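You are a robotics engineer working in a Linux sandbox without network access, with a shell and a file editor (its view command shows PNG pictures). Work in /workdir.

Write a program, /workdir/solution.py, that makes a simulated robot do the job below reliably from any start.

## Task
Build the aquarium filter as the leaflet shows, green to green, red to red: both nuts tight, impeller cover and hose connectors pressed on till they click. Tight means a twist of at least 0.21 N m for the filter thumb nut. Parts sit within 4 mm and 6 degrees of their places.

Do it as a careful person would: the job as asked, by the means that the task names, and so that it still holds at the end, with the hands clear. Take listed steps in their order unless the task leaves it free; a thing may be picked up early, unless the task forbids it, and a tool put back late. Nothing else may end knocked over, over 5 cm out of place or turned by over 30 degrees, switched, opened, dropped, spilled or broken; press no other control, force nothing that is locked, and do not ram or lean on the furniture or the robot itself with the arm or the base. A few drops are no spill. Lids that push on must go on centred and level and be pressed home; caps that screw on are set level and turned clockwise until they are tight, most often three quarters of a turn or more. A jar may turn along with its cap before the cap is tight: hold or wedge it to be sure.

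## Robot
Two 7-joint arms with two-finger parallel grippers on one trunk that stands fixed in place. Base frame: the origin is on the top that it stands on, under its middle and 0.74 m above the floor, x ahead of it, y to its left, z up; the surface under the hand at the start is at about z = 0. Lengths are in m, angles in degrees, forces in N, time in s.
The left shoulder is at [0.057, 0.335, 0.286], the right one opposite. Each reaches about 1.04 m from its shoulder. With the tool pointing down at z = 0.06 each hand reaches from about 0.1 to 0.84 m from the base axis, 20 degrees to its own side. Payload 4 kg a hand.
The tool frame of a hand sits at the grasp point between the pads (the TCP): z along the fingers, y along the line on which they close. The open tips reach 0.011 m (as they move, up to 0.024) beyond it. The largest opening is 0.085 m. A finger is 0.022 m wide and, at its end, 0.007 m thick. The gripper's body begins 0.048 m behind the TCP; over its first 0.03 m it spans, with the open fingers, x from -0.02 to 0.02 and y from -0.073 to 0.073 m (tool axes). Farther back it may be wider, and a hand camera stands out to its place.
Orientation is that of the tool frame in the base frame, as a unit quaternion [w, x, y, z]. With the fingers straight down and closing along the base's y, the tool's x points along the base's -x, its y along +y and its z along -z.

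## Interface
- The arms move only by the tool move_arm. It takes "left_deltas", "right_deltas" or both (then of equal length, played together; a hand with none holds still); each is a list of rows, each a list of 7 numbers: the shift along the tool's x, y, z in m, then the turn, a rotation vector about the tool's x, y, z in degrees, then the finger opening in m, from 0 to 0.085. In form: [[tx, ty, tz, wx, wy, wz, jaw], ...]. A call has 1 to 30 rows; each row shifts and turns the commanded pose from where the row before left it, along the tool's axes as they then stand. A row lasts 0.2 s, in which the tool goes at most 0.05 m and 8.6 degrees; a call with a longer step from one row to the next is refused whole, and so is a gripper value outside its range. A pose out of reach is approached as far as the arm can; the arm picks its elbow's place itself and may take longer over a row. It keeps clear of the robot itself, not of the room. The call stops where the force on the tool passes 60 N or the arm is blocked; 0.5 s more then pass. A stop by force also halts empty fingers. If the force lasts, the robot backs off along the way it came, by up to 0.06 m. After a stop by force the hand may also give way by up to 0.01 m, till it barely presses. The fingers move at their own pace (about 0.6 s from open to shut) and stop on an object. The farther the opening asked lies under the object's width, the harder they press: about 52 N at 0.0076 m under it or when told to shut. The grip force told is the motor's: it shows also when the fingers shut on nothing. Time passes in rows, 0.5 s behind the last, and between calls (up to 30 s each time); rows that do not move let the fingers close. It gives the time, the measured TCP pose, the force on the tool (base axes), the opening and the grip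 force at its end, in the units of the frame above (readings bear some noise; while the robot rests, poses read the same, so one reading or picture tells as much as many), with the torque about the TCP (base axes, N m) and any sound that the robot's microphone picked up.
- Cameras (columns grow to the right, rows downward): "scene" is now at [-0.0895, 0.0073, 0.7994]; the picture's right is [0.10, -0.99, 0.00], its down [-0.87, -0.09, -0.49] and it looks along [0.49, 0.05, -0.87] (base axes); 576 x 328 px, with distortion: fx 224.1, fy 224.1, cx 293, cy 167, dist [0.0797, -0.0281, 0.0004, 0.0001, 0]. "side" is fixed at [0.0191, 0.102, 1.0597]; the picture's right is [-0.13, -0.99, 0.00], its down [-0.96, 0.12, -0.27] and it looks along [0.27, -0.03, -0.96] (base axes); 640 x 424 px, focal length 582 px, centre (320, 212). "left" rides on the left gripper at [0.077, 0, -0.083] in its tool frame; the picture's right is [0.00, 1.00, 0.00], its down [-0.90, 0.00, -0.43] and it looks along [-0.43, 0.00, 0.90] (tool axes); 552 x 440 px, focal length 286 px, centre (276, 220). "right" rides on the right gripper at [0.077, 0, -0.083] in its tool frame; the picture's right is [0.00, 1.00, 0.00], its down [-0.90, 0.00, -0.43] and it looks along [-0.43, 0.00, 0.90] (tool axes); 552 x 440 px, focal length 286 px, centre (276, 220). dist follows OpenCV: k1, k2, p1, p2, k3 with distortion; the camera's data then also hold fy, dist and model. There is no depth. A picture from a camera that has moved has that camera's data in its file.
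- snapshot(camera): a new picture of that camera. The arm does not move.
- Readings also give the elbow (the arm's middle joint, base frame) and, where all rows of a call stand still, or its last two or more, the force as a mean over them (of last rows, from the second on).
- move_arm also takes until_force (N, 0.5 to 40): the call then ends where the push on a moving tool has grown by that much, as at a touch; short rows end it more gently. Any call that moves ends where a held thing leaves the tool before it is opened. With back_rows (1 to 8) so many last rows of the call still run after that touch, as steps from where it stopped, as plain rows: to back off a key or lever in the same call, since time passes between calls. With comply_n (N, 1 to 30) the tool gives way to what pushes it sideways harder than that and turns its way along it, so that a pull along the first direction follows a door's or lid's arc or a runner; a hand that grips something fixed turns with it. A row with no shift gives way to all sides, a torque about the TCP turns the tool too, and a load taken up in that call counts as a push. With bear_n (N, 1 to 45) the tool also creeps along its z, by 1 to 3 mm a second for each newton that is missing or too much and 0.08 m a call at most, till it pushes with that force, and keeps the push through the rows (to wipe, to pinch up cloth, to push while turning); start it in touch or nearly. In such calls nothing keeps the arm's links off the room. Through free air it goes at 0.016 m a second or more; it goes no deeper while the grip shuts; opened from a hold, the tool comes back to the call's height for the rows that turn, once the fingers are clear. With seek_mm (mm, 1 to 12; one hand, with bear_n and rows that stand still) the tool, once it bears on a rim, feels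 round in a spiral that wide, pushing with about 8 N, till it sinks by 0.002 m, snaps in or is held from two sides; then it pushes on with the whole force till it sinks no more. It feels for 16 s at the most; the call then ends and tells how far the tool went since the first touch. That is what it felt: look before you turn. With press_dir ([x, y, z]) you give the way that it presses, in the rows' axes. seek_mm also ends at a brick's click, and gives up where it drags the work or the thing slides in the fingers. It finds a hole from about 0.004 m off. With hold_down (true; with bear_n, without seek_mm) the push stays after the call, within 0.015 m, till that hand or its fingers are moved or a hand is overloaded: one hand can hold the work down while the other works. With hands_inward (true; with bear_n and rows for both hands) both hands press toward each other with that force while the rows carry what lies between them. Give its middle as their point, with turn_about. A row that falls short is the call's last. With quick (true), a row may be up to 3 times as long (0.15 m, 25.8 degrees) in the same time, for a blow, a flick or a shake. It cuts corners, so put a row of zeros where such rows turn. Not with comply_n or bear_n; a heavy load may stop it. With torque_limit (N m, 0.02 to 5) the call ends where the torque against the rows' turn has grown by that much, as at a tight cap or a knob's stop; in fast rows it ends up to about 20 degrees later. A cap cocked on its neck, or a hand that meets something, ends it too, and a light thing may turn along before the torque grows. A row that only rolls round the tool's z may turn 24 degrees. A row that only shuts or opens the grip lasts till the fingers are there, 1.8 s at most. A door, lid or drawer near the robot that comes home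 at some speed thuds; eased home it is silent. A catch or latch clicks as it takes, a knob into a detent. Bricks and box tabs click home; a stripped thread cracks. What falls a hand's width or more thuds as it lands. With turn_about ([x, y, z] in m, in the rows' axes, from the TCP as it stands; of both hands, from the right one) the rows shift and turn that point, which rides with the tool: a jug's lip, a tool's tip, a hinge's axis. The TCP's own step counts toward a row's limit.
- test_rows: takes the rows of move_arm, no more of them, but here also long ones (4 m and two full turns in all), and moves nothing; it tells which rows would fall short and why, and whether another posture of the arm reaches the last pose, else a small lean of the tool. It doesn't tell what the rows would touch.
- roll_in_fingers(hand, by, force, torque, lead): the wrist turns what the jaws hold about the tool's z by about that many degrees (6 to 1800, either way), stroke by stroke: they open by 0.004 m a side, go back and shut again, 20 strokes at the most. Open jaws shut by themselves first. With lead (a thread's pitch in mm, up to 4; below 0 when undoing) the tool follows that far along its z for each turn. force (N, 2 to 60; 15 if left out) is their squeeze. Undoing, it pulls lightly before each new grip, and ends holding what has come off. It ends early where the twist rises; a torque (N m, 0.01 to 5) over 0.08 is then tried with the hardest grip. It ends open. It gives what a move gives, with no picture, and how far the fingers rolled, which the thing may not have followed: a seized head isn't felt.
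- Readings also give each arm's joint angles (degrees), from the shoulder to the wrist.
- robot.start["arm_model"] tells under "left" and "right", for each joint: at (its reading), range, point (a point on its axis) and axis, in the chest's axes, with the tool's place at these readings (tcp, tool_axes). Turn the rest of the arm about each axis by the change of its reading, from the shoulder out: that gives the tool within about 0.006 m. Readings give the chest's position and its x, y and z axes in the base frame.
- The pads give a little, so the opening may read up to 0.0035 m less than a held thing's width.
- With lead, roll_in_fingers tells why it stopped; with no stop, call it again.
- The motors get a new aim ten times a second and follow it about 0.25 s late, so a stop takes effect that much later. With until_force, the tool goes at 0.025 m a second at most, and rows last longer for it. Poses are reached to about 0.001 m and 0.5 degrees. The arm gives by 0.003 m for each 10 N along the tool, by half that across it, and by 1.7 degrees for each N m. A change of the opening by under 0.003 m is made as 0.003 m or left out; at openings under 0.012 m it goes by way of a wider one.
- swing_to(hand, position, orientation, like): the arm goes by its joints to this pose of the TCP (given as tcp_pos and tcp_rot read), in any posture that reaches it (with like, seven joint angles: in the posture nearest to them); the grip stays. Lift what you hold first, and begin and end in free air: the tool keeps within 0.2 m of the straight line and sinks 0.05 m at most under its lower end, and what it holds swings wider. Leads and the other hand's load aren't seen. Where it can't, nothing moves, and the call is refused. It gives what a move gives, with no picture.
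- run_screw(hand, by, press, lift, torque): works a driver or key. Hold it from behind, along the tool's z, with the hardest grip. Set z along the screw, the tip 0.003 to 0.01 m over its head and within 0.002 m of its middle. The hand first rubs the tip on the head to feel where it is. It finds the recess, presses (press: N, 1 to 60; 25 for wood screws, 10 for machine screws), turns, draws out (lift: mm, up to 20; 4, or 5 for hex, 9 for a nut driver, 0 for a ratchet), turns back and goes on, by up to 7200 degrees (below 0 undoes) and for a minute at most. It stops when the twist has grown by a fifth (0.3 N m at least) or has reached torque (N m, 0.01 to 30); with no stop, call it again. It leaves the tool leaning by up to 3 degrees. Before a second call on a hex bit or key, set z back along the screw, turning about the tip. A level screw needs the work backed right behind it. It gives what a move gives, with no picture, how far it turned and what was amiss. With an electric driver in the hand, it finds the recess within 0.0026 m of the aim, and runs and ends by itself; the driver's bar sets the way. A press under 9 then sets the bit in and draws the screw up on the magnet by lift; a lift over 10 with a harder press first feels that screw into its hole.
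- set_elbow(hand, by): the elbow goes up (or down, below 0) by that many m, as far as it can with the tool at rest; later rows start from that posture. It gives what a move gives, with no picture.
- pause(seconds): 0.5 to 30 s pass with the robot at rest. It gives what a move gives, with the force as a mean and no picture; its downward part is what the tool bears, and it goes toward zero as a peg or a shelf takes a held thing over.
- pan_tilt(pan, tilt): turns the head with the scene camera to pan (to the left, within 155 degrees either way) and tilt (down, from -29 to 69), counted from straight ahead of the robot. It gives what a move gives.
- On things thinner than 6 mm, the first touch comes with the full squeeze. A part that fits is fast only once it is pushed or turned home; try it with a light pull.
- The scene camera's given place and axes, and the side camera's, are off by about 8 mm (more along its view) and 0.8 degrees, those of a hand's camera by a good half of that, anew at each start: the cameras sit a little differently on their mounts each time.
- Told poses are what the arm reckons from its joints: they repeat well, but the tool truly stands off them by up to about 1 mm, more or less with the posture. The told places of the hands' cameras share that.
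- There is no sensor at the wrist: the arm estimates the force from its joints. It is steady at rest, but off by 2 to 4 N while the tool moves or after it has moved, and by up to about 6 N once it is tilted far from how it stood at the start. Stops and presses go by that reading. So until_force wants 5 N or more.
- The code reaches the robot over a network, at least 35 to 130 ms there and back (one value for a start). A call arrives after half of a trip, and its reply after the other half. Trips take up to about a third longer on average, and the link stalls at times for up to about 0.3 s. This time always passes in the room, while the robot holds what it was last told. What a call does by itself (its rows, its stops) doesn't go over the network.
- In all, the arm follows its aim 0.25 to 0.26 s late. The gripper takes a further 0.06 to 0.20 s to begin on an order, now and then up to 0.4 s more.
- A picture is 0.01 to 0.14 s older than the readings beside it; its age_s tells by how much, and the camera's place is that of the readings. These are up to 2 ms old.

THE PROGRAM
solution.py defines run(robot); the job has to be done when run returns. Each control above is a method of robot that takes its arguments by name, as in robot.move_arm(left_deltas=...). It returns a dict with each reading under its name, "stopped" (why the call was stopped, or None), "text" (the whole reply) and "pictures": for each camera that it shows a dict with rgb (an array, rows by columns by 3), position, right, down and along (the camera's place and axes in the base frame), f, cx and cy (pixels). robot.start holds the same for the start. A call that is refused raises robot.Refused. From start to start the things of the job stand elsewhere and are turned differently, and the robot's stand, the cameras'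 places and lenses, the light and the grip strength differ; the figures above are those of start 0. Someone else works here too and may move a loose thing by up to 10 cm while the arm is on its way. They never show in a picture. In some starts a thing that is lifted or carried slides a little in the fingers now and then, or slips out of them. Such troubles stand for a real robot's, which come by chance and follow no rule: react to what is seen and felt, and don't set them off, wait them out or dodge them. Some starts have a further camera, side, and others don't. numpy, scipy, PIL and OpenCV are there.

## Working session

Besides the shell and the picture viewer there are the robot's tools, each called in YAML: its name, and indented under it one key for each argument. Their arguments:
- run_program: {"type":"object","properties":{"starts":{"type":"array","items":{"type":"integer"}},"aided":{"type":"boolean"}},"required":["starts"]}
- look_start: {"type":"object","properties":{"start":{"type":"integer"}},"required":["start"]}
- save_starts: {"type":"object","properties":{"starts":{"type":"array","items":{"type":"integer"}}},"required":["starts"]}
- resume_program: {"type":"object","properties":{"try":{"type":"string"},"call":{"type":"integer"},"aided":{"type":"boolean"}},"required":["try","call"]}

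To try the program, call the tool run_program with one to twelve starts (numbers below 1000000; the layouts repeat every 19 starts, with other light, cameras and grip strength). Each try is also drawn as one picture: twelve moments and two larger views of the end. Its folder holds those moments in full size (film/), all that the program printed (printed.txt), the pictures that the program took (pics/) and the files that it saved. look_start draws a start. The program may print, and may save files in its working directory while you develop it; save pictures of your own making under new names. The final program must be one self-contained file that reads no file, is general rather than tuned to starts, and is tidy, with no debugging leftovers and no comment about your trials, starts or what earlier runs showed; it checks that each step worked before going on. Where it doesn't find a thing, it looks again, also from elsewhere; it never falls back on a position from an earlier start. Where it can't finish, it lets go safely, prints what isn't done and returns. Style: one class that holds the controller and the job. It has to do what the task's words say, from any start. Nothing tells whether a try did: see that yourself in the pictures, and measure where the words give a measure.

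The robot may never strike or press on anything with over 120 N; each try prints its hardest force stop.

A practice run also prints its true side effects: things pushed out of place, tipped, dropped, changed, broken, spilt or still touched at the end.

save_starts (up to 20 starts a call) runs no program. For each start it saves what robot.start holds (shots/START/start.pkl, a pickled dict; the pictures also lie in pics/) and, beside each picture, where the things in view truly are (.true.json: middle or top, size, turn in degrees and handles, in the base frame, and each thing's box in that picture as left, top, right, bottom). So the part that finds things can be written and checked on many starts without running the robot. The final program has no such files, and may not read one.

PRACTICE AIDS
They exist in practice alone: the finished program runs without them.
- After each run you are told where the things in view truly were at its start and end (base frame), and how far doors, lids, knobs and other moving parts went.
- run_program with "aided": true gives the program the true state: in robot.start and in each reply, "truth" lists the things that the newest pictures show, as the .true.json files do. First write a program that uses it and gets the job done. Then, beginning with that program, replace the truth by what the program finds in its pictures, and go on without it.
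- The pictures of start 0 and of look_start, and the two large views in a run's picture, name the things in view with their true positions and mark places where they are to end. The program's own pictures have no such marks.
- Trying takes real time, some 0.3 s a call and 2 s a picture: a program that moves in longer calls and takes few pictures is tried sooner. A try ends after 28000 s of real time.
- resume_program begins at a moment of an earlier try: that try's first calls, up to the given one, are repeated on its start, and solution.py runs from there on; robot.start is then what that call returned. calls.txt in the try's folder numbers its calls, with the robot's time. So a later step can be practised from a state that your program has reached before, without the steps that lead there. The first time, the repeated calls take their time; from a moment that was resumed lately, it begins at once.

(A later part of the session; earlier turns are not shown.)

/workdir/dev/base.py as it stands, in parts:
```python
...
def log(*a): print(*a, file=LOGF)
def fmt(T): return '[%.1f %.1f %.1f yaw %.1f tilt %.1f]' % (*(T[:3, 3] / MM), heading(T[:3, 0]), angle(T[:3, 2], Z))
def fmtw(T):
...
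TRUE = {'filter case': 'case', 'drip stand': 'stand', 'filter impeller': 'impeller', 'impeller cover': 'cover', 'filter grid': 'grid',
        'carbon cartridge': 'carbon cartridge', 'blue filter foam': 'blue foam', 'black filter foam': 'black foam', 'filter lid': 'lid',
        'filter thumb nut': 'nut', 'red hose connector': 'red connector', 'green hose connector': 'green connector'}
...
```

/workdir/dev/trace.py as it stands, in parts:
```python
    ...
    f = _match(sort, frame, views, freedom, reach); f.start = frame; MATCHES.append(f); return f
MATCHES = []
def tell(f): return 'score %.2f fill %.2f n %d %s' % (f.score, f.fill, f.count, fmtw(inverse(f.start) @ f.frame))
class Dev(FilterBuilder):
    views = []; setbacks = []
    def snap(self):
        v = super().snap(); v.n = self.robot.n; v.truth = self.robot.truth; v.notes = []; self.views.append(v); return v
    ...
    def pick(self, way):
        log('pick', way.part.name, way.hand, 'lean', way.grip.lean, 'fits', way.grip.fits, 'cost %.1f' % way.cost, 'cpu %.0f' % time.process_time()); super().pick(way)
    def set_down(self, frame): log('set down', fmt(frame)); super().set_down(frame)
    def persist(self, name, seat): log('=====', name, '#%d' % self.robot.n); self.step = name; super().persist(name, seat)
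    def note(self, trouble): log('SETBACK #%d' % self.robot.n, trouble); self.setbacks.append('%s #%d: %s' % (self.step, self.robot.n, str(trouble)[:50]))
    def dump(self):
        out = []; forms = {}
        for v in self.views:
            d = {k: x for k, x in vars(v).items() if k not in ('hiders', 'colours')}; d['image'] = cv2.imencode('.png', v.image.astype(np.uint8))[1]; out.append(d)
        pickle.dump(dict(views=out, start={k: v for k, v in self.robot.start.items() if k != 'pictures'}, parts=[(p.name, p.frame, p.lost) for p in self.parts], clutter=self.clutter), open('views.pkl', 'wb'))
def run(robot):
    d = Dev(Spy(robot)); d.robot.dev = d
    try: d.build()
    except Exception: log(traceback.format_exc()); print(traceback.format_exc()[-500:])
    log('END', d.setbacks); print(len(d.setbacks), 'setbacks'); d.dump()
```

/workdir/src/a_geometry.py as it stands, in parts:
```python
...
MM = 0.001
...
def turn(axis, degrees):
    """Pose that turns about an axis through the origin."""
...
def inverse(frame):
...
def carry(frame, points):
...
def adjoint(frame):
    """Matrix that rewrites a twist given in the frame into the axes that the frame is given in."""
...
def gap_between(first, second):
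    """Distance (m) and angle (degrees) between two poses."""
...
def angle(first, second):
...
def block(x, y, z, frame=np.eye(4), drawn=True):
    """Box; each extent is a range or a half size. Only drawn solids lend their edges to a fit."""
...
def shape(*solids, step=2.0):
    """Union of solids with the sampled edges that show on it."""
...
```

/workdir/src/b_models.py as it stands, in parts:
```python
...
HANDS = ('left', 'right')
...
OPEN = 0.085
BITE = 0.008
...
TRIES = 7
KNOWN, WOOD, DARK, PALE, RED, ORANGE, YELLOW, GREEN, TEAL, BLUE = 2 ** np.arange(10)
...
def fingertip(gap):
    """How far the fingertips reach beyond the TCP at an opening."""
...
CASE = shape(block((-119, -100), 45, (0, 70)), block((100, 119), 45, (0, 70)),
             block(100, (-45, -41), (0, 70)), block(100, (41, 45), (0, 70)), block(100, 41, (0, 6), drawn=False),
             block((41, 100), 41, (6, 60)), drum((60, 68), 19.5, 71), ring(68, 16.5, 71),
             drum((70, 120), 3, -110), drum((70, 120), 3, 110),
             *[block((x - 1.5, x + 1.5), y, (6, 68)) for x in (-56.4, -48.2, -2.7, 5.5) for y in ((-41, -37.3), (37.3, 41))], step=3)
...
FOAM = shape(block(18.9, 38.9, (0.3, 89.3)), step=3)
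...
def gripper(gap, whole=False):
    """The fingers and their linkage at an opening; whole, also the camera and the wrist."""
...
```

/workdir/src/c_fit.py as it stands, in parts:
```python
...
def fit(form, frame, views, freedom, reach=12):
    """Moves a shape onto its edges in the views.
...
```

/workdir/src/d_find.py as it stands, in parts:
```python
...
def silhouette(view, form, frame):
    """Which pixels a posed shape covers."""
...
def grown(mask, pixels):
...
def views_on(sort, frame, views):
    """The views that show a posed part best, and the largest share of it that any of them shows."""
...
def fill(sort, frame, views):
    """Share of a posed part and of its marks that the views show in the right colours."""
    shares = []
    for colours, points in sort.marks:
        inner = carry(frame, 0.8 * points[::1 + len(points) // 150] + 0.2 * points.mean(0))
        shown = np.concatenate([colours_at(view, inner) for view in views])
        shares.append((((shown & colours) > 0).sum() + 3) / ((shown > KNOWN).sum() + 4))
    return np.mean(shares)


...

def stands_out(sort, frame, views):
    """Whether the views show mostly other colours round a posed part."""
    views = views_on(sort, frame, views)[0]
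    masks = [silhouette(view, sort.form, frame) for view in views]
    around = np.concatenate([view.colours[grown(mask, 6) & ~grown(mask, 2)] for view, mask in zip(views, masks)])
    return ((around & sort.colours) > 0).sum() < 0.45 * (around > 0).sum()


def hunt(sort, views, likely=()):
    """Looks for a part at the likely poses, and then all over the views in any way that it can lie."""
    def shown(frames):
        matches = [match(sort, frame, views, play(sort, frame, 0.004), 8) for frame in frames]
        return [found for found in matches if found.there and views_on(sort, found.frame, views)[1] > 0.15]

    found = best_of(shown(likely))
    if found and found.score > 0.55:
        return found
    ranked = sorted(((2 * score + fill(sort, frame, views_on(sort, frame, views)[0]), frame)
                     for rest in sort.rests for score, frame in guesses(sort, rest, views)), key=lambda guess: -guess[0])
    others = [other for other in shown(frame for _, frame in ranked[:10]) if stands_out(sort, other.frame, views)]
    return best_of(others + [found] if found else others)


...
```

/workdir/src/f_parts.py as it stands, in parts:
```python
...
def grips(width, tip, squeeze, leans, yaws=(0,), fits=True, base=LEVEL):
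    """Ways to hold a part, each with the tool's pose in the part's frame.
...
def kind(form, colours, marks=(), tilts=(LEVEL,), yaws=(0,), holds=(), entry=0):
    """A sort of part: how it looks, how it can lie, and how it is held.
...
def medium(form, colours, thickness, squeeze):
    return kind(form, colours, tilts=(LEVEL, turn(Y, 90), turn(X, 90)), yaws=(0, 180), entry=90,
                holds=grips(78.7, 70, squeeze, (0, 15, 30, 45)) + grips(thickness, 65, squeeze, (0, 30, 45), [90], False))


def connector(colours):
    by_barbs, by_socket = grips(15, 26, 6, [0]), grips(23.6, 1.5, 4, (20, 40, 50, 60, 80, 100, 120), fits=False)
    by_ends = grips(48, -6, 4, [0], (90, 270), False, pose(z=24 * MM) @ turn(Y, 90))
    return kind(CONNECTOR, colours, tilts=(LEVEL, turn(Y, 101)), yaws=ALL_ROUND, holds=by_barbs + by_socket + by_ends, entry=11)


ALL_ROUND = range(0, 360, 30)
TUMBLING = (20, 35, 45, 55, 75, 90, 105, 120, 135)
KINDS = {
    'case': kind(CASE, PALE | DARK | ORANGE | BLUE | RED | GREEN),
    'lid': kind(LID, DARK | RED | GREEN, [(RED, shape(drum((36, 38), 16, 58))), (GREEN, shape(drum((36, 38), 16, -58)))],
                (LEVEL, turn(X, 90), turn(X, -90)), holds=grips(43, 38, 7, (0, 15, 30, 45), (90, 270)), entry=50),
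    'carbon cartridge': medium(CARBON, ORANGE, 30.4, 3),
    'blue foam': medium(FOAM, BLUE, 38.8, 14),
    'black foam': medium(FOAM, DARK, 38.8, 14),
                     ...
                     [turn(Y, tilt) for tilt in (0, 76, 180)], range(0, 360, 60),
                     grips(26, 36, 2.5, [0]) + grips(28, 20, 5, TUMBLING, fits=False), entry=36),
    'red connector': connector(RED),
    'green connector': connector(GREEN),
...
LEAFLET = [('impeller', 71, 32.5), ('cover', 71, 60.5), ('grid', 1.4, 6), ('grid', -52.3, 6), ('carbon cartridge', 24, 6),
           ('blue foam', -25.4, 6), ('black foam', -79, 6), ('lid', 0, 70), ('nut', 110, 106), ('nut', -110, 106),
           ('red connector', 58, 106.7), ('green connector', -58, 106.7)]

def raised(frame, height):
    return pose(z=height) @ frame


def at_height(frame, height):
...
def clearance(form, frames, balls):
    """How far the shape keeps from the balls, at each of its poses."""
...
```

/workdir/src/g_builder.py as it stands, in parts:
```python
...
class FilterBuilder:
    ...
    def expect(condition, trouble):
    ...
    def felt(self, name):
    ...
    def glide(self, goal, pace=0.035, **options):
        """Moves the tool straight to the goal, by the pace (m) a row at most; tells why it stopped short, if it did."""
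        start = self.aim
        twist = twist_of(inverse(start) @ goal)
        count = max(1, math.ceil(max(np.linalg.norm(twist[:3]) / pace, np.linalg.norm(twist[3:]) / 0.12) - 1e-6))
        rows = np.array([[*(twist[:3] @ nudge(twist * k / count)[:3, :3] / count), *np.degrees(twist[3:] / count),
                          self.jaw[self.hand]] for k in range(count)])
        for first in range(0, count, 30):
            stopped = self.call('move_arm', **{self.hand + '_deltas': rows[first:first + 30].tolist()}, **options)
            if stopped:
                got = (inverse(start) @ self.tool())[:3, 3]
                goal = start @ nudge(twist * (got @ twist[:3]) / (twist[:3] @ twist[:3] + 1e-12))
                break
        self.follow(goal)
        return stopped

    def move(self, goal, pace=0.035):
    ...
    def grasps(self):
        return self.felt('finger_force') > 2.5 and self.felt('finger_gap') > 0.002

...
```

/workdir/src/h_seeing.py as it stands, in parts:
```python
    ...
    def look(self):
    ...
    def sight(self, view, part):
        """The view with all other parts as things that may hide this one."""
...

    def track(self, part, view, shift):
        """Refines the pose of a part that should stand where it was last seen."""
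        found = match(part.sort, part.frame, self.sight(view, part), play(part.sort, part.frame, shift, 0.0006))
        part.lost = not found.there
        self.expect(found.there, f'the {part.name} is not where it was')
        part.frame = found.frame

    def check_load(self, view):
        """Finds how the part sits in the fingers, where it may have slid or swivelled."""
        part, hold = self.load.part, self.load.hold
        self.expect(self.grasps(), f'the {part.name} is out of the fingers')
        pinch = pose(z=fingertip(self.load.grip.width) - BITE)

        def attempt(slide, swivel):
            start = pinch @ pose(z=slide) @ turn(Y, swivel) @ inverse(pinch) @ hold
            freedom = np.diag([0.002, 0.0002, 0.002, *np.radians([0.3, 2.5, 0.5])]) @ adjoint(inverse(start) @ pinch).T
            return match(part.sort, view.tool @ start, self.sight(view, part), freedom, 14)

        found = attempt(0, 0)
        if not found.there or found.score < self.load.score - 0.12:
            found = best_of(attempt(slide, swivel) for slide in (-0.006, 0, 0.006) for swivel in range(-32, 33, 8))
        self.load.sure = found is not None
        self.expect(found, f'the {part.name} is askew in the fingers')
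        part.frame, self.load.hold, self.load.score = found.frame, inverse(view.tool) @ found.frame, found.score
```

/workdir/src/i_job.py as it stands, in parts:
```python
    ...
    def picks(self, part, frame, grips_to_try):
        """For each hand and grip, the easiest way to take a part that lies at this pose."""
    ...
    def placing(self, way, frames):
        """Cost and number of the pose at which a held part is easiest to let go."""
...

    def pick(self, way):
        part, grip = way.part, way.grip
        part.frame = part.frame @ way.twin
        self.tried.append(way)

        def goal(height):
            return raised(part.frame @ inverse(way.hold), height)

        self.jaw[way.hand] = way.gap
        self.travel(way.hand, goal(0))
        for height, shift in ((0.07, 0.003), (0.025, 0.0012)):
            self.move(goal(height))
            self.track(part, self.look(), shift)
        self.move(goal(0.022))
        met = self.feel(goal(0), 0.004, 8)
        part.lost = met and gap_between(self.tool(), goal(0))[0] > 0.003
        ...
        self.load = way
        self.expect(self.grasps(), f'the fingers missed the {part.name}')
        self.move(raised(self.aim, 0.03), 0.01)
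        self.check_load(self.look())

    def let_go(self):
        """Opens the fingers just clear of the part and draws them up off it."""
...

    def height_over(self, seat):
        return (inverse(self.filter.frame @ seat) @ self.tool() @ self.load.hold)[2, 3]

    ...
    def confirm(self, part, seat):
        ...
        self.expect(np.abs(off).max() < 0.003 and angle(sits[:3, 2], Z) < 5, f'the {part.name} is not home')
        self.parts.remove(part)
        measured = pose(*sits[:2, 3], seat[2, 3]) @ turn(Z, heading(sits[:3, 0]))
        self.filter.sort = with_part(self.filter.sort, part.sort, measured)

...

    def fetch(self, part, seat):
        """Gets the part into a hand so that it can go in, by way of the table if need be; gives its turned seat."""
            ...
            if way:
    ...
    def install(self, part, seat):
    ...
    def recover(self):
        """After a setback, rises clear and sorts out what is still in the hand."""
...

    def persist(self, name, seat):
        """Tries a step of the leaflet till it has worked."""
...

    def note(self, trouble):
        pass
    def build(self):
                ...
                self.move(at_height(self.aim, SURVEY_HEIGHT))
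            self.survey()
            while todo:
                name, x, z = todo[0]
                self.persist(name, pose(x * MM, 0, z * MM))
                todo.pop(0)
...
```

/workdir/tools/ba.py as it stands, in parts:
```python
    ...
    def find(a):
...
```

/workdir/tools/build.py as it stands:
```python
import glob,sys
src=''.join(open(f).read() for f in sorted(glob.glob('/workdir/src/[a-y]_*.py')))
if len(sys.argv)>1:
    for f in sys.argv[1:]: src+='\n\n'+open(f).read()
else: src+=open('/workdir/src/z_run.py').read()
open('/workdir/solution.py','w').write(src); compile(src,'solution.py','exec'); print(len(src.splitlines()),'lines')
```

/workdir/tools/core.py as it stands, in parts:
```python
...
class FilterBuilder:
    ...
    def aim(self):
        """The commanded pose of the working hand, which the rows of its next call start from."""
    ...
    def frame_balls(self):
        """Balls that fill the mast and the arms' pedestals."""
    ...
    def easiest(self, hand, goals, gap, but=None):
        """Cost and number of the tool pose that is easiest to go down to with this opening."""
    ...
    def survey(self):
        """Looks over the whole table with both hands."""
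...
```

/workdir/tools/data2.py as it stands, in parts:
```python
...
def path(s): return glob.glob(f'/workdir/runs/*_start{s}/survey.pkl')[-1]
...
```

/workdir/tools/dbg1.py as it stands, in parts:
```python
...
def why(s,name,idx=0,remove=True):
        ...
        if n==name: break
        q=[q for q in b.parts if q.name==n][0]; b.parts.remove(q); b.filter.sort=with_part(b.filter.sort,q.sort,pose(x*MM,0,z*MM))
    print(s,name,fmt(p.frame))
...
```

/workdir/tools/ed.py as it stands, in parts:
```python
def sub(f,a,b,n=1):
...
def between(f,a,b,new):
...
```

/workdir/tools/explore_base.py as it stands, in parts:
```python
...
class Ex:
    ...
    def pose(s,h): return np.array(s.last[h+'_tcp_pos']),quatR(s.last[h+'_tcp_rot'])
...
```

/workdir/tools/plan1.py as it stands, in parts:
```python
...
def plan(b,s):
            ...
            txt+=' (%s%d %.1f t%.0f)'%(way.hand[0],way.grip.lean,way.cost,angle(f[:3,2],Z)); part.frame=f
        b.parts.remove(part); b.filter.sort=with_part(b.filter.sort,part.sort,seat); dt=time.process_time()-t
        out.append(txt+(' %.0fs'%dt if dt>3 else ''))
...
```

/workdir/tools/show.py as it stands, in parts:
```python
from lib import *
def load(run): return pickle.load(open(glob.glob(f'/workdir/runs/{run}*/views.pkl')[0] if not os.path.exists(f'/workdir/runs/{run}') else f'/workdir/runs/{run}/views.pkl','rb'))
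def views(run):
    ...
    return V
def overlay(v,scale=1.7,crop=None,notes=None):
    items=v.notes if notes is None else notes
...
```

```bash
cd /workdir; export OMP_NUM_THREADS=1; PYTHONPATH=tools python3 - <<'E'
from ed import *
between('src/d_find.py','def stands_out(','def hunt(','''def halo(sort, frame, views):
    """Share of the space round a posed part that the views show in the part's colours."""
    masks = [silhouette(view, sort.form, frame) for view in views]
    around = np.concatenate([view.colours[grown(mask, 6) & ~grown(mask, 2)] for view, mask in zip(views, masks)])
    return ((around & sort.colours) > 0).sum() / ((around > 0).sum() + 1)


''')
sub('src/d_find.py',"    others = [other for other in shown(frame for _, frame in ranked[:10]) if stands_out(sort, other.frame, views)]\n",
"""    others = [other for other in shown(frame for _, frame in ranked[:10])
              if halo(sort, other.frame, views_on(sort, other.frame, views)[0]) < 0.45]
""")
sub('src/d_find.py','''        shares.append((((shown & colours) > 0).sum() + 3)''','''        shaded = colours | DARK if colours & PALE else colours
        shares.append((((shown & shaded) > 0).sum() + 3)''')
between('src/h_seeing.py','    def check_load(',None,'''    def check_load(self, view):
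        """Finds how the part sits in the fingers, where it may have slid or swivelled."""
        load, sights = self.load, self.sight(view, self.load.part)
        self.expect(self.grasps(), f'the {load.part.name} is out of the fingers')
        found = in_fingers(load, sights, [0], [0])
        if found.score < max(0.55, load.score - 0.08):
            found = in_fingers(load, sights, (-0.006, 0, 0.006, 0.012), range(-32, 33, 8))
        load.sure = found.score > 0.42
        self.expect(load.sure, f'the {load.part.name} is askew in the fingers')
        load.part.frame, load.hold, load.score = found.frame, inverse(view.tool) @ found.frame, found.score
''')
sub('src/f_parts.py','''def raised(frame''','''def in_fingers(load, views, slides, swivels):
    """Fits a held part, starting from slides along the fingers and swivels between them; small changes are preferred."""
    sort, tool = load.part.sort, views[0].tool
    if sort.form is FOAM:
        half = np.where(np.abs(load.hold[1, :3]) > 0.7, views[0].gap / 2, FOAM.halves[0]) / MM
        sort = Record(**{**vars(sort), 'form': shape(block(*half, pose(*sort.middle)), step=3)})
    pinch, fits = pose(z=fingertip(load.grip.width) - BITE), []
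    before = inverse(pinch) @ load.hold
    for slide, swivel in itertools.product(slides, swivels):
        start = pose(z=slide) @ turn(Y, swivel) @ before
        freedom = np.diag([0.002, 0.0002, 0.002, *np.radians([0.3, 2.5, 0.5])]) @ adjoint(inverse(start)).T
        found = fit(sort.form, tool @ pinch @ start, views, freedom, 14)
        shift, turned = gap_between(tool @ pinch, found.frame @ inverse(before))
        found.fill = fill(sort, found.frame, views)
        found.worth = found.score + (found.fill - halo(sort, found.frame, views)) / 3 - 3 * shift - turned / 250
        fits.append(found)
    return max(fits, key=lambda found: found.worth)


def raised(frame''')
sub('src/f_parts.py',"grips(thickness, 65, squeeze, (0, 30, 45), [90], False))","grips(78.7, 60, squeeze, (60, 90), fits=False)\n                + grips(thickness, 65, min(squeeze, 10), (0, 30, 45, 60, 90), [90], False))")
sub('src/f_parts.py',"38.8, 14)","38.8, 20)",0)
sub('src/i_job.py',"        self.parts.remove(part)\n","        self.parts = [other for other in self.parts if other is not part]\n")
sub('src/g_builder.py',"self.felt('finger_force') > 2.5","self.felt('finger_force') > 1.5")
sub('src/g_builder.py','''            if stopped:
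                got =''','''            if 'left the tool' in str(stopped) and self.grasps():
                self.aims[self.hand] = self.tool()
                return self.glide(goal, pace, **options)
            if stopped:
                got =''')
sub('src/i_job.py','''        self.move(raised(self.aim, 0.03), 0.01)
        self.check_load(self.look())
''','''        self.move(raised(self.aim, 0.03), 0.01)
        self.check_load(self.look())
''')
between('dev/trace.py','    def track(','    def height_over','''    def err(self, name, sort, frame, view):
        c = carry(frame, sort.middle); T = [t for t in view.truth or [] if TRUE.get(t['name']) == name]
        if not T: return 'ERR ?'
        t = min(T, key=lambda t: np.linalg.norm(c - t['centre'])); e = (c - t['centre']) / MM
        if name == 'case': e = (carry(frame, [0, 0, 0.06]) - t['centre']) / MM
        return 'ERR %.1f %.1f %.1f tilt %.0f/%.0f%s' % (*e, angle(frame[:3, 2], Z), t['tilt'], ' BAD' if np.abs(e).max() > 3 else '')
    def track(self, part, view, *a):
        try: super().track(part, view, *a)
        finally: log('track', part.name, tell(MATCHES[-1]), fmt(MATCHES[-1].frame), self.err(part.name, part.sort, MATCHES[-1].frame, view)); view.notes.append((part.sort.form, MATCHES[-1].frame))
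    def check_load(self, view):
        L = self.load; hold = L.hold; MATCHES.clear(); view.load = (L.part.name, L.hold, L.grip, L.score); view.others = [(p.name, p.frame) for p in self.parts if not p.lost and p is not L.part]
        try: super().check_load(view)
        finally:
            if MATCHES:
                f = MATCHES[-1]; view.notes.append((L.part.sort.form, f.frame)); view.held = f.frame
                log('load', L.part.name, 'score %.2f fill %.2f n %d tries %d' % (f.score, f.fill, f.count, len(MATCHES)), 'change', fmtw(inverse(view.tool) @ f.frame @ inverse(hold)), self.err(L.part.name, L.part.sort, f.frame, view))
    def confirm(self, part, seat):
        try: super().confirm(part, seat)
        finally:
            v = self.views[-1]; s = inverse(self.filter.frame) @ part.frame
            log('confirm', part.name, tell(MATCHES[-1]), 'off', ((s[:3, 3] - seat[:3, 3]) / MM).round(1), 'tilt %.1f' % angle(s[:3, 2], Z), self.err(part.name, part.sort, part.frame, v)); v.notes.append((part.sort.form, part.frame))
    def stopover(self, ways, seat):
        pickle.dump((self.robot.start, self.reading['head pan, tilt'], [(p.name, p.sort, p.frame, p.lost) for p in self.parts], self.clutter, self.spots, seat, ways[0].part.name), open('plan%d.pkl' % self.robot.n, 'wb')) if self.robot.n > 10 ** 9 else 0
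        t = time.process_time()
        try: return super().stopover(ways, seat)
        finally:
            if time.process_time() - t > 15 and not os.path.exists('plan.pkl'):
                pickle.dump(({k: v for k, v in self.robot.start.items() if k != 'pictures'}, [(p.name, p.sort, p.frame, p.lost) for p in self.parts], self.clutter, self.spots, seat, ways[0].part.name), open('plan.pkl', 'wb'))
''')
sub('dev/trace.py',"        pickle.dump((self.robot.start, self.reading['head pan, tilt'], [(p.name, p.sort, p.frame, p.lost) for p in self.parts], self.clutter, self.spots, seat, ways[0].part.name), open('plan%d.pkl' % self.robot.n, 'wb')) if self.robot.n > 10 ** 9 else 0\n","")
sub('dev/trace.py',"MATCHES = []\n","""MATCHES = []
_in_fingers = in_fingers
def in_fingers(*a):
    f = _in_fingers(*a); MATCHES.append(f); return f
""")
between('dev/trace.py','    def dump(','def run(','''    def dump(self):
        out = []
        for v in self.views:
            d = {k: x for k, x in vars(v).items() if k not in ('hiders', 'colours')}; d['image'] = cv2.imencode('.webp', v.image.astype(np.uint8), [cv2.IMWRITE_WEBP_QUALITY, 101])[1]; out.append(d)
        for k in range(0, len(out), 80): pickle.dump(out[k:k + 80], open('views%03d.pkl' % k, 'wb'))
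        pickle.dump(dict(start={k: v for k, v in self.robot.start.items() if k != 'pictures'}, parts=[(p.name, p.frame, p.lost) for p in self.parts], clutter=self.clutter, spots=self.spots, cameras=self.cameras), open('state.pkl', 'wb'))
''')
sub('dev/trace.py',"'.webp', v.image.astype(np.uint8), [cv2.IMWRITE_WEBP_QUALITY, 101]","'.png', v.image.astype(np.uint8)")
between('tools/show.py','def load(','def overlay','''def folder(run): return sorted(glob.glob(f'/workdir/runs/{run}*'))[-1]
def load(run): return pickle.load(open(folder(run)+'/state.pkl','rb'))
def views(run):
    V=[]
    for f in sorted(glob.glob(folder(run)+'/views[0-9]*.pkl')):
        for d in pickle.load(open(f,'rb')):
            v=Record(**d); v.image=cv2.imdecode(v.image,1).astype(np.float32); v.hiders=[(gripper(v.gap),v.tool)]; V.append(v)
    return V
''')
sub('tools/plan1.py',"b.parts.remove(part)","b.parts=[p for p in b.parts if p is not part]")
sub('tools/dbg1.py',"b.parts.remove(q)","b.parts=[r for r in b.parts if r is not q]")
E
grep -n "self.glide(goal, pace, \*\*options)" src/g_builder.py; cd tools; python3 dbg1.py 23:impeller "24:green connector" | sed 's/np.float64//g' | cut -c1-190
```

```text
66:                return self.glide(goal, pace, **options)
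23 impeller [286.9 72.7 7.3 yaw -57.3 tilt 76.8]
   20 False 0 [310.7 36.0 23.3 yaw 122.9 tilt 123.2] [(inf), (1.0)] {'case': -19, 'carbon cartridge': -20}
   35 False 0 [310.1 37.0 26.7 yaw 122.9 tilt 138.2] [(2.2), (0.6)] {'case': -14, 'carbon cartridge': -20}
   35 False 3 [310.1 37.0 26.7 yaw -57.1 tilt 138.2] [(1.3), (0.2)] {'case': -14, 'lid': 1, 'carbon cartridge': -20}
   45 False 0 [309.2 38.4 28.5 yaw 122.9 tilt 148.2] [(1.5), (0.4)] {'case': -15, 'carbon cartridge': -20}
   45 False 3 [309.2 38.4 28.5 yaw -57.1 tilt 148.2] [(0.1), (0.2)] {'case': -15, 'carbon cartridge': -20}
   55 False 0 [307.9 40.3 29.8 yaw 122.9 tilt 158.2] [(1.3), (0.4)] {'case': -12, 'carbon cartridge': -10}
   55 False 3 [307.9 40.3 29.8 yaw -57.1 tilt 158.2] [(0.1), (0.3)] {'case': -12, 'carbon cartridge': -10}
   75 False 0 [304.5 45.6 30.7 yaw 123.0 tilt 178.2] [(1.1), (0.3)] {'case': -10, 'grid': 9}
   75 False 3 [304.5 45.6 30.7 yaw -57.0 tilt 178.2] [(0.1), (0.4)] {'case': -10, 'carbon cartridge': 5}
   90 False 0 [301.4 50.5 29.9 yaw 123.0 tilt 166.8] [(2.0), (0.3)] {'case': -4, 'grid': -18}
   90 False 3 [301.4 50.5 29.9 yaw -57.0 tilt 166.8] [(1.8), (0.5)] {'case': -4}
   105 False 0 [300.2 52.3 28.8 yaw 123.0 tilt 151.8] [(inf), (0.3)] {'case': -2, 'grid': -18}
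   105 False 3 [300.2 52.3 28.8 yaw -57.0 tilt 151.8] [(inf), (0.5)] {'case': -2}
   120 False 0 [298.8 54.5 26.6 yaw 123.0 tilt 136.8] [(inf), (1.1)] {'case': 3, 'stand': -1, 'grid': -17}
   120 False 3 [298.8 54.5 26.6 yaw -57.0 tilt 136.8] [(inf), (1.5)] {'case': 3, 'stand': 8, 'grid': -12}
   135 False 3 [297.3 56.7 23.3 yaw -56.9 tilt 121.8] [(inf), (5.2)] {'case': 4, 'stand': -2, 'grid': -31, 'frame': -15}
24 green connector [40.6 -227.9 15.8 yaw 167.6 tilt 100.7]
   0 False 5 [67.7 -226.0 30.5 yaw 83.5 tilt 148.3] [(0.5), (2.4)] {'case': -2}
   0 False 6 [66.4 -233.7 27.9 yaw 77.4 tilt 169.3] [(4.5), (inf)] {'frame': -12}
   0 False 7 [64.3 -241.1 30.5 yaw 71.3 tilt 148.4] [(inf), (inf)] {'frame': -98}
   0 False 8 [62.1 -246.5 26.7 yaw 59.6 tilt 119.5] [(inf), (inf)] {'frame': -92}
   0 False 4 [67.9 -220.2 26.7 yaw -84.7 tilt 119.4] [(2.4), (1.4)] {'case': -16, 'frame': 3}
   0 False 5 [67.7 -226.0 30.5 yaw -96.5 tilt 148.3] [(0.5), (2.8)] {'frame': -7}
   0 False 6 [66.4 -233.7 27.9 yaw -102.6 tilt 169.3] [(4.0), (inf)] {'frame': -62}
   0 False 7 [64.3 -241.1 30.5 yaw -108.7 tilt 148.4] [(inf), (inf)] {'frame': -98}
   40 False 0 [68.4 -234.1 22.4 yaw 167.4 tilt 119.3] [(1.8), (2.6)] {'frame': -37}
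   50 False 0 [67.3 -233.9 24.8 yaw 167.4 tilt 129.3] [(1.2), (3.5)] {'frame': -38}
   60 False 0 [65.3 -233.4 26.5 yaw 167.4 tilt 139.3] [(0.6), (inf)] {'frame': -38}
   60 False 6 [65.3 -233.4 26.5 yaw -12.6 tilt 139.3] [(0.4), (inf)] {'frame': -38}
   80 False 0 [59.3 -232.1 28.4 yaw 167.4 tilt 159.3] [(3.0), (inf)] {'frame': -38}
   80 False 6 [59.3 -232.1 28.4 yaw -12.6 tilt 159.3] [(2.9), (inf)] {'frame': -38}
   100 False 0 [53.9 -230.9 29.4 yaw 167.4 tilt 179.3] [(4.1), (inf)] {'frame': -37}
   100 False 6 [53.9 -230.9 29.4 yaw -12.6 tilt 179.3] [(4.1), (inf)] {'frame': -37}
   120 False 0 [49.8 -230.0 28.3 yaw 167.4 tilt 160.7] [(1.0), (inf)] {'frame': -26}
   120 False 6 [49.8 -230.0 28.3 yaw -12.6 tilt 160.7] [(1.1), (inf)] {'frame': -26}
```

```bash
cd /workdir; export OMP_NUM_THREADS=1; PYTHONPATH=tools python3 - <<'E'
from ed import *
sub('src/f_parts.py',"grips(48, -6, 4, [0], (90, 270)","grips(48, -6, 4, (0, 15), (90, 270)")
sub('src/f_parts.py',"grips(28, 20, 5, TUMBLING, fits=False), entry=36)","grips(28, 20, 5, TUMBLING, fits=False)\n                     + grips(14, 1.5, 4, (75, 90, 105), fits=False), entry=36)")
sub('src/f_parts.py',"kind(CASE, PALE | DARK | ORANGE | BLUE | RED | GREEN),","""kind(CASE, PALE | DARK | ORANGE | BLUE | RED | GREEN,
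                 holds=[grip for y in (-43, 43) for grip in grips(4, 52, 4, (0, 20), (0, 180), False, pose(-25 * MM, y * MM))]),""")
sub('src/i_job.py','''    def pick(self, way):
        part, grip''','''    def grasp(self, way):
        part, grip''')
sub('src/i_job.py','''        self.expect(self.grasps(), f'the fingers missed the {part.name}')
        self.move(''','''        self.expect(self.grasps(), f'the fingers missed the {part.name}')

    def pick(self, way):
        self.grasp(way)
        self.move(''')
sub('src/i_job.py','''    def fetch(self''','''    def cramp(self, frame):
        """How awkward it is to get a hand straight down to the seats of the round parts, with the case at this pose."""
        costs = []
        for name, x, z in LEAFLET:
            sort = KINDS[name]
            if sort.round:
                goals = [frame @ pose(x * MM, 0, z * MM) @ twin @ sort.grips[0].frame for twin in sort.upright]
                costs.append(min(self.easiest(hand, goals, OPEN / 2, self.filter)[0] for hand in HANDS))
        return max(costs)

    def make_room(self):
        """Slides the empty case a little way if some of its seats are out of the hands' reach."""
        self.find(self.filter)
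        here, things = self.filter.frame, np.r_[self.things(self.filter), self.frame_balls()]
        if self.cramp(here) > 6:
            frames = [turn(Z, way) @ pose(0.04) @ turn(Z, -way) @ here @ turn(Z, yaw) for way in ALL_ROUND for yaw in (0, -12, 12)]
            frames = [frame for frame, room in zip(frames, clearance(CASE, frames, things)) if room > 0.008]
            ways = self.picks(self.filter, here, self.filter.sort.grips)
            for frame, way in itertools.product(sorted(frames, key=self.cramp)[:5], ways):
                if self.placing(way, [frame])[0] < 6:
                    self.grasp(way)
                    self.move(at_height(frame @ inverse(way.hold), self.aim[2, 3]), 0.002)
                    self.let_go()
                    return self.track(self.filter, self.look(), 0.003)

    def fetch(self''')
between('src/i_job.py','    def persist(','    def note(','''    def fit_next(self, name, seat):
        spare = [part for part in self.parts if part.name == name]
        self.install(self.load.part if self.load else min(spare, key=lambda part: part.lost), seat)

    def persist(self, step, *arguments):
        """Tries a step till it has worked."""
        setback, self.tried = None, []
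        for _ in range(TRIES):
            try:
                if setback:
                    self.recover()
                return step(*arguments)
            except (RuntimeError, self.robot.Refused) as trouble:
                setback = trouble
                self.note(trouble)
        raise RuntimeError(setback)

''')
sub('src/i_job.py',"            self.survey()\n            while todo:","            self.survey()\n            self.persist(self.make_room)\n            while todo:")
sub('src/i_job.py',"self.persist(name, pose(x * MM, 0, z * MM))","self.persist(self.fit_next, name, pose(x * MM, 0, z * MM))")
sub('dev/trace.py',"    def persist(self, name, seat): log('=====', name, '#%d' % self.robot.n); self.step = name; super().persist(name, seat)","    def persist(self, step, *a): self.step = a[0] if a else 'room'; log('=====', self.step, '#%d' % self.robot.n); super().persist(step, *a)")
sub('dev/trace.py',"    def pick(self, way):","    def grasp(self, way):")
sub('dev/trace.py',"super().pick(way)","super().grasp(way)")
sub('tools/plan1.py',"    out=[]\n","    out=['cramp %.1f'%b.cramp(b.filter.frame)]\n")
E
cd tools; (python3 plan1.py 23 24 > /tmp/a.txt 2>&1 &  python3 plan1.py 26 21 > /tmp/b.txt 2>&1; wait); cat /tmp/a.txt /tmp/b.txt; cd ..;  python3 tools/build.py dev/base.py dev/trace.py
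```

```text
23 cramp 1.2|impel (r105 9.1 t76) (r55 3.8 t0) r0 1.2+8.5 6s|cover (l20 2.0 t0) l0 2.0+2.2 4s|grid r0 1.8+3.1|grid r0 1.3+2.4|carbo l0 1.8+2.1|blue  l0 1.7+2.1|black l0 1.2+2.1|lid l0 1.9+1.5|nut r0 3.2+3.9|nut l0 4.8+2.2|red c (r60 6.4 t0) r0 3.9+2.3|green (r80 1.1 t101) (r60 2.2 t0) r0 2.1+1.3
24 cramp 1.2|impel r0 1.6+8.4|cover l0 1.9+2.2|grid r0 1.7+2.9|grid r0 1.2+2.3|carbo l0 1.7+2.1|blue  l15 3.5+2.1|black r0 1.9+2.2|lid r0 1.6+1.6|nut l0 4.6+2.3|nut l0 2.6+3.5|red c (l100 2.6 t101) (r40 3.5 t0) l0 1.6+1.3 6s|green (l15 2.0 t101) (r40 3.1 t0) l0 1.2+1.4 4s
26 cramp 1.2|impel r0 1.3+7.6|cover l0 2.2+2.2|grid r0 2.0+2.2|grid r15 2.5+2.2|carbo r15 3.7+2.2|blue  r0 1.2+2.1|black l0 1.8+2.1|lid l0 1.3+1.5|nut r0 2.0+3.2|nut l0 2.0+2.3|red c (l15 1.4 t101) (l80 1.4 t101) (l80 1.4 t101) 9s|green (r60 2.4 t0) l0 1.8+1.3
21 cramp 2.9|impel r0 2.5+8.0|cover (r45 1.1 t0) r0 3.2+3.3|grid r15 4.5+2.3|grid r15 4.5+2.3|carbo r15 2.5+2.2|blue  (l45 2.3 t0) r15 2.3+2.2 5s|black r0 1.2+2.2|lid r0 1.6+1.4|nut r0 1.2+3.9|nut r0 1.3+2.3|red c (r100 1.1 t101) (r60 8.1 t0) r0 1.2+1.8 5s|green (r120 3.1 t101) (l60 2.5 t0) r0 3.5+1.4 7s
1562 lines
```

```bash
cd /workdir && ls && wc -l src/* dev/* tools/*
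```

```text
dev
pics
runs
shots
solution.py
src
start0
tools
view
   201 src/a_geometry.py
    71 src/b_models.py
   127 src/c_fit.py
   180 src/d_find.py
    67 src/e_arm.py
   136 src/f_parts.py
   200 src/g_builder.py
   130 src/h_seeing.py
   338 src/i_job.py
     4 src/z_run.py
    44 dev/base.py
    37 dev/collect.py
    11 dev/collect2.py
   147 dev/exp1.py
    23 dev/exp2.py
    64 dev/trace.py
    81 tools/ba.py
     6 tools/build.py
   140 tools/cal1.pkl
    39 tools/cal1.py
    54 tools/cal2.py
    11 tools/cmap.py
    27 tools/col1.py
  1450 tools/core.py
    12 tools/data.py
    19 tools/data2.py
    22 tools/dbg1.py
    10 tools/dbg2.py
    16 tools/dbg3.py
    33 tools/det1.py
     4 tools/ed.py
    65 tools/explore_base.py
    26 tools/fing.py
    20 tools/geo0.py
    66 tools/geo1.py
     6 tools/geo2.py
     3 tools/lg.sh
    22 tools/lib.py
    18 tools/montage.py
    35 tools/plan1.py
    19 tools/rect.py
    25 tools/show.py
     9 tools/t0.py
    19 tools/t_ik.py
    16 tools/truth.py
  4053 total
```

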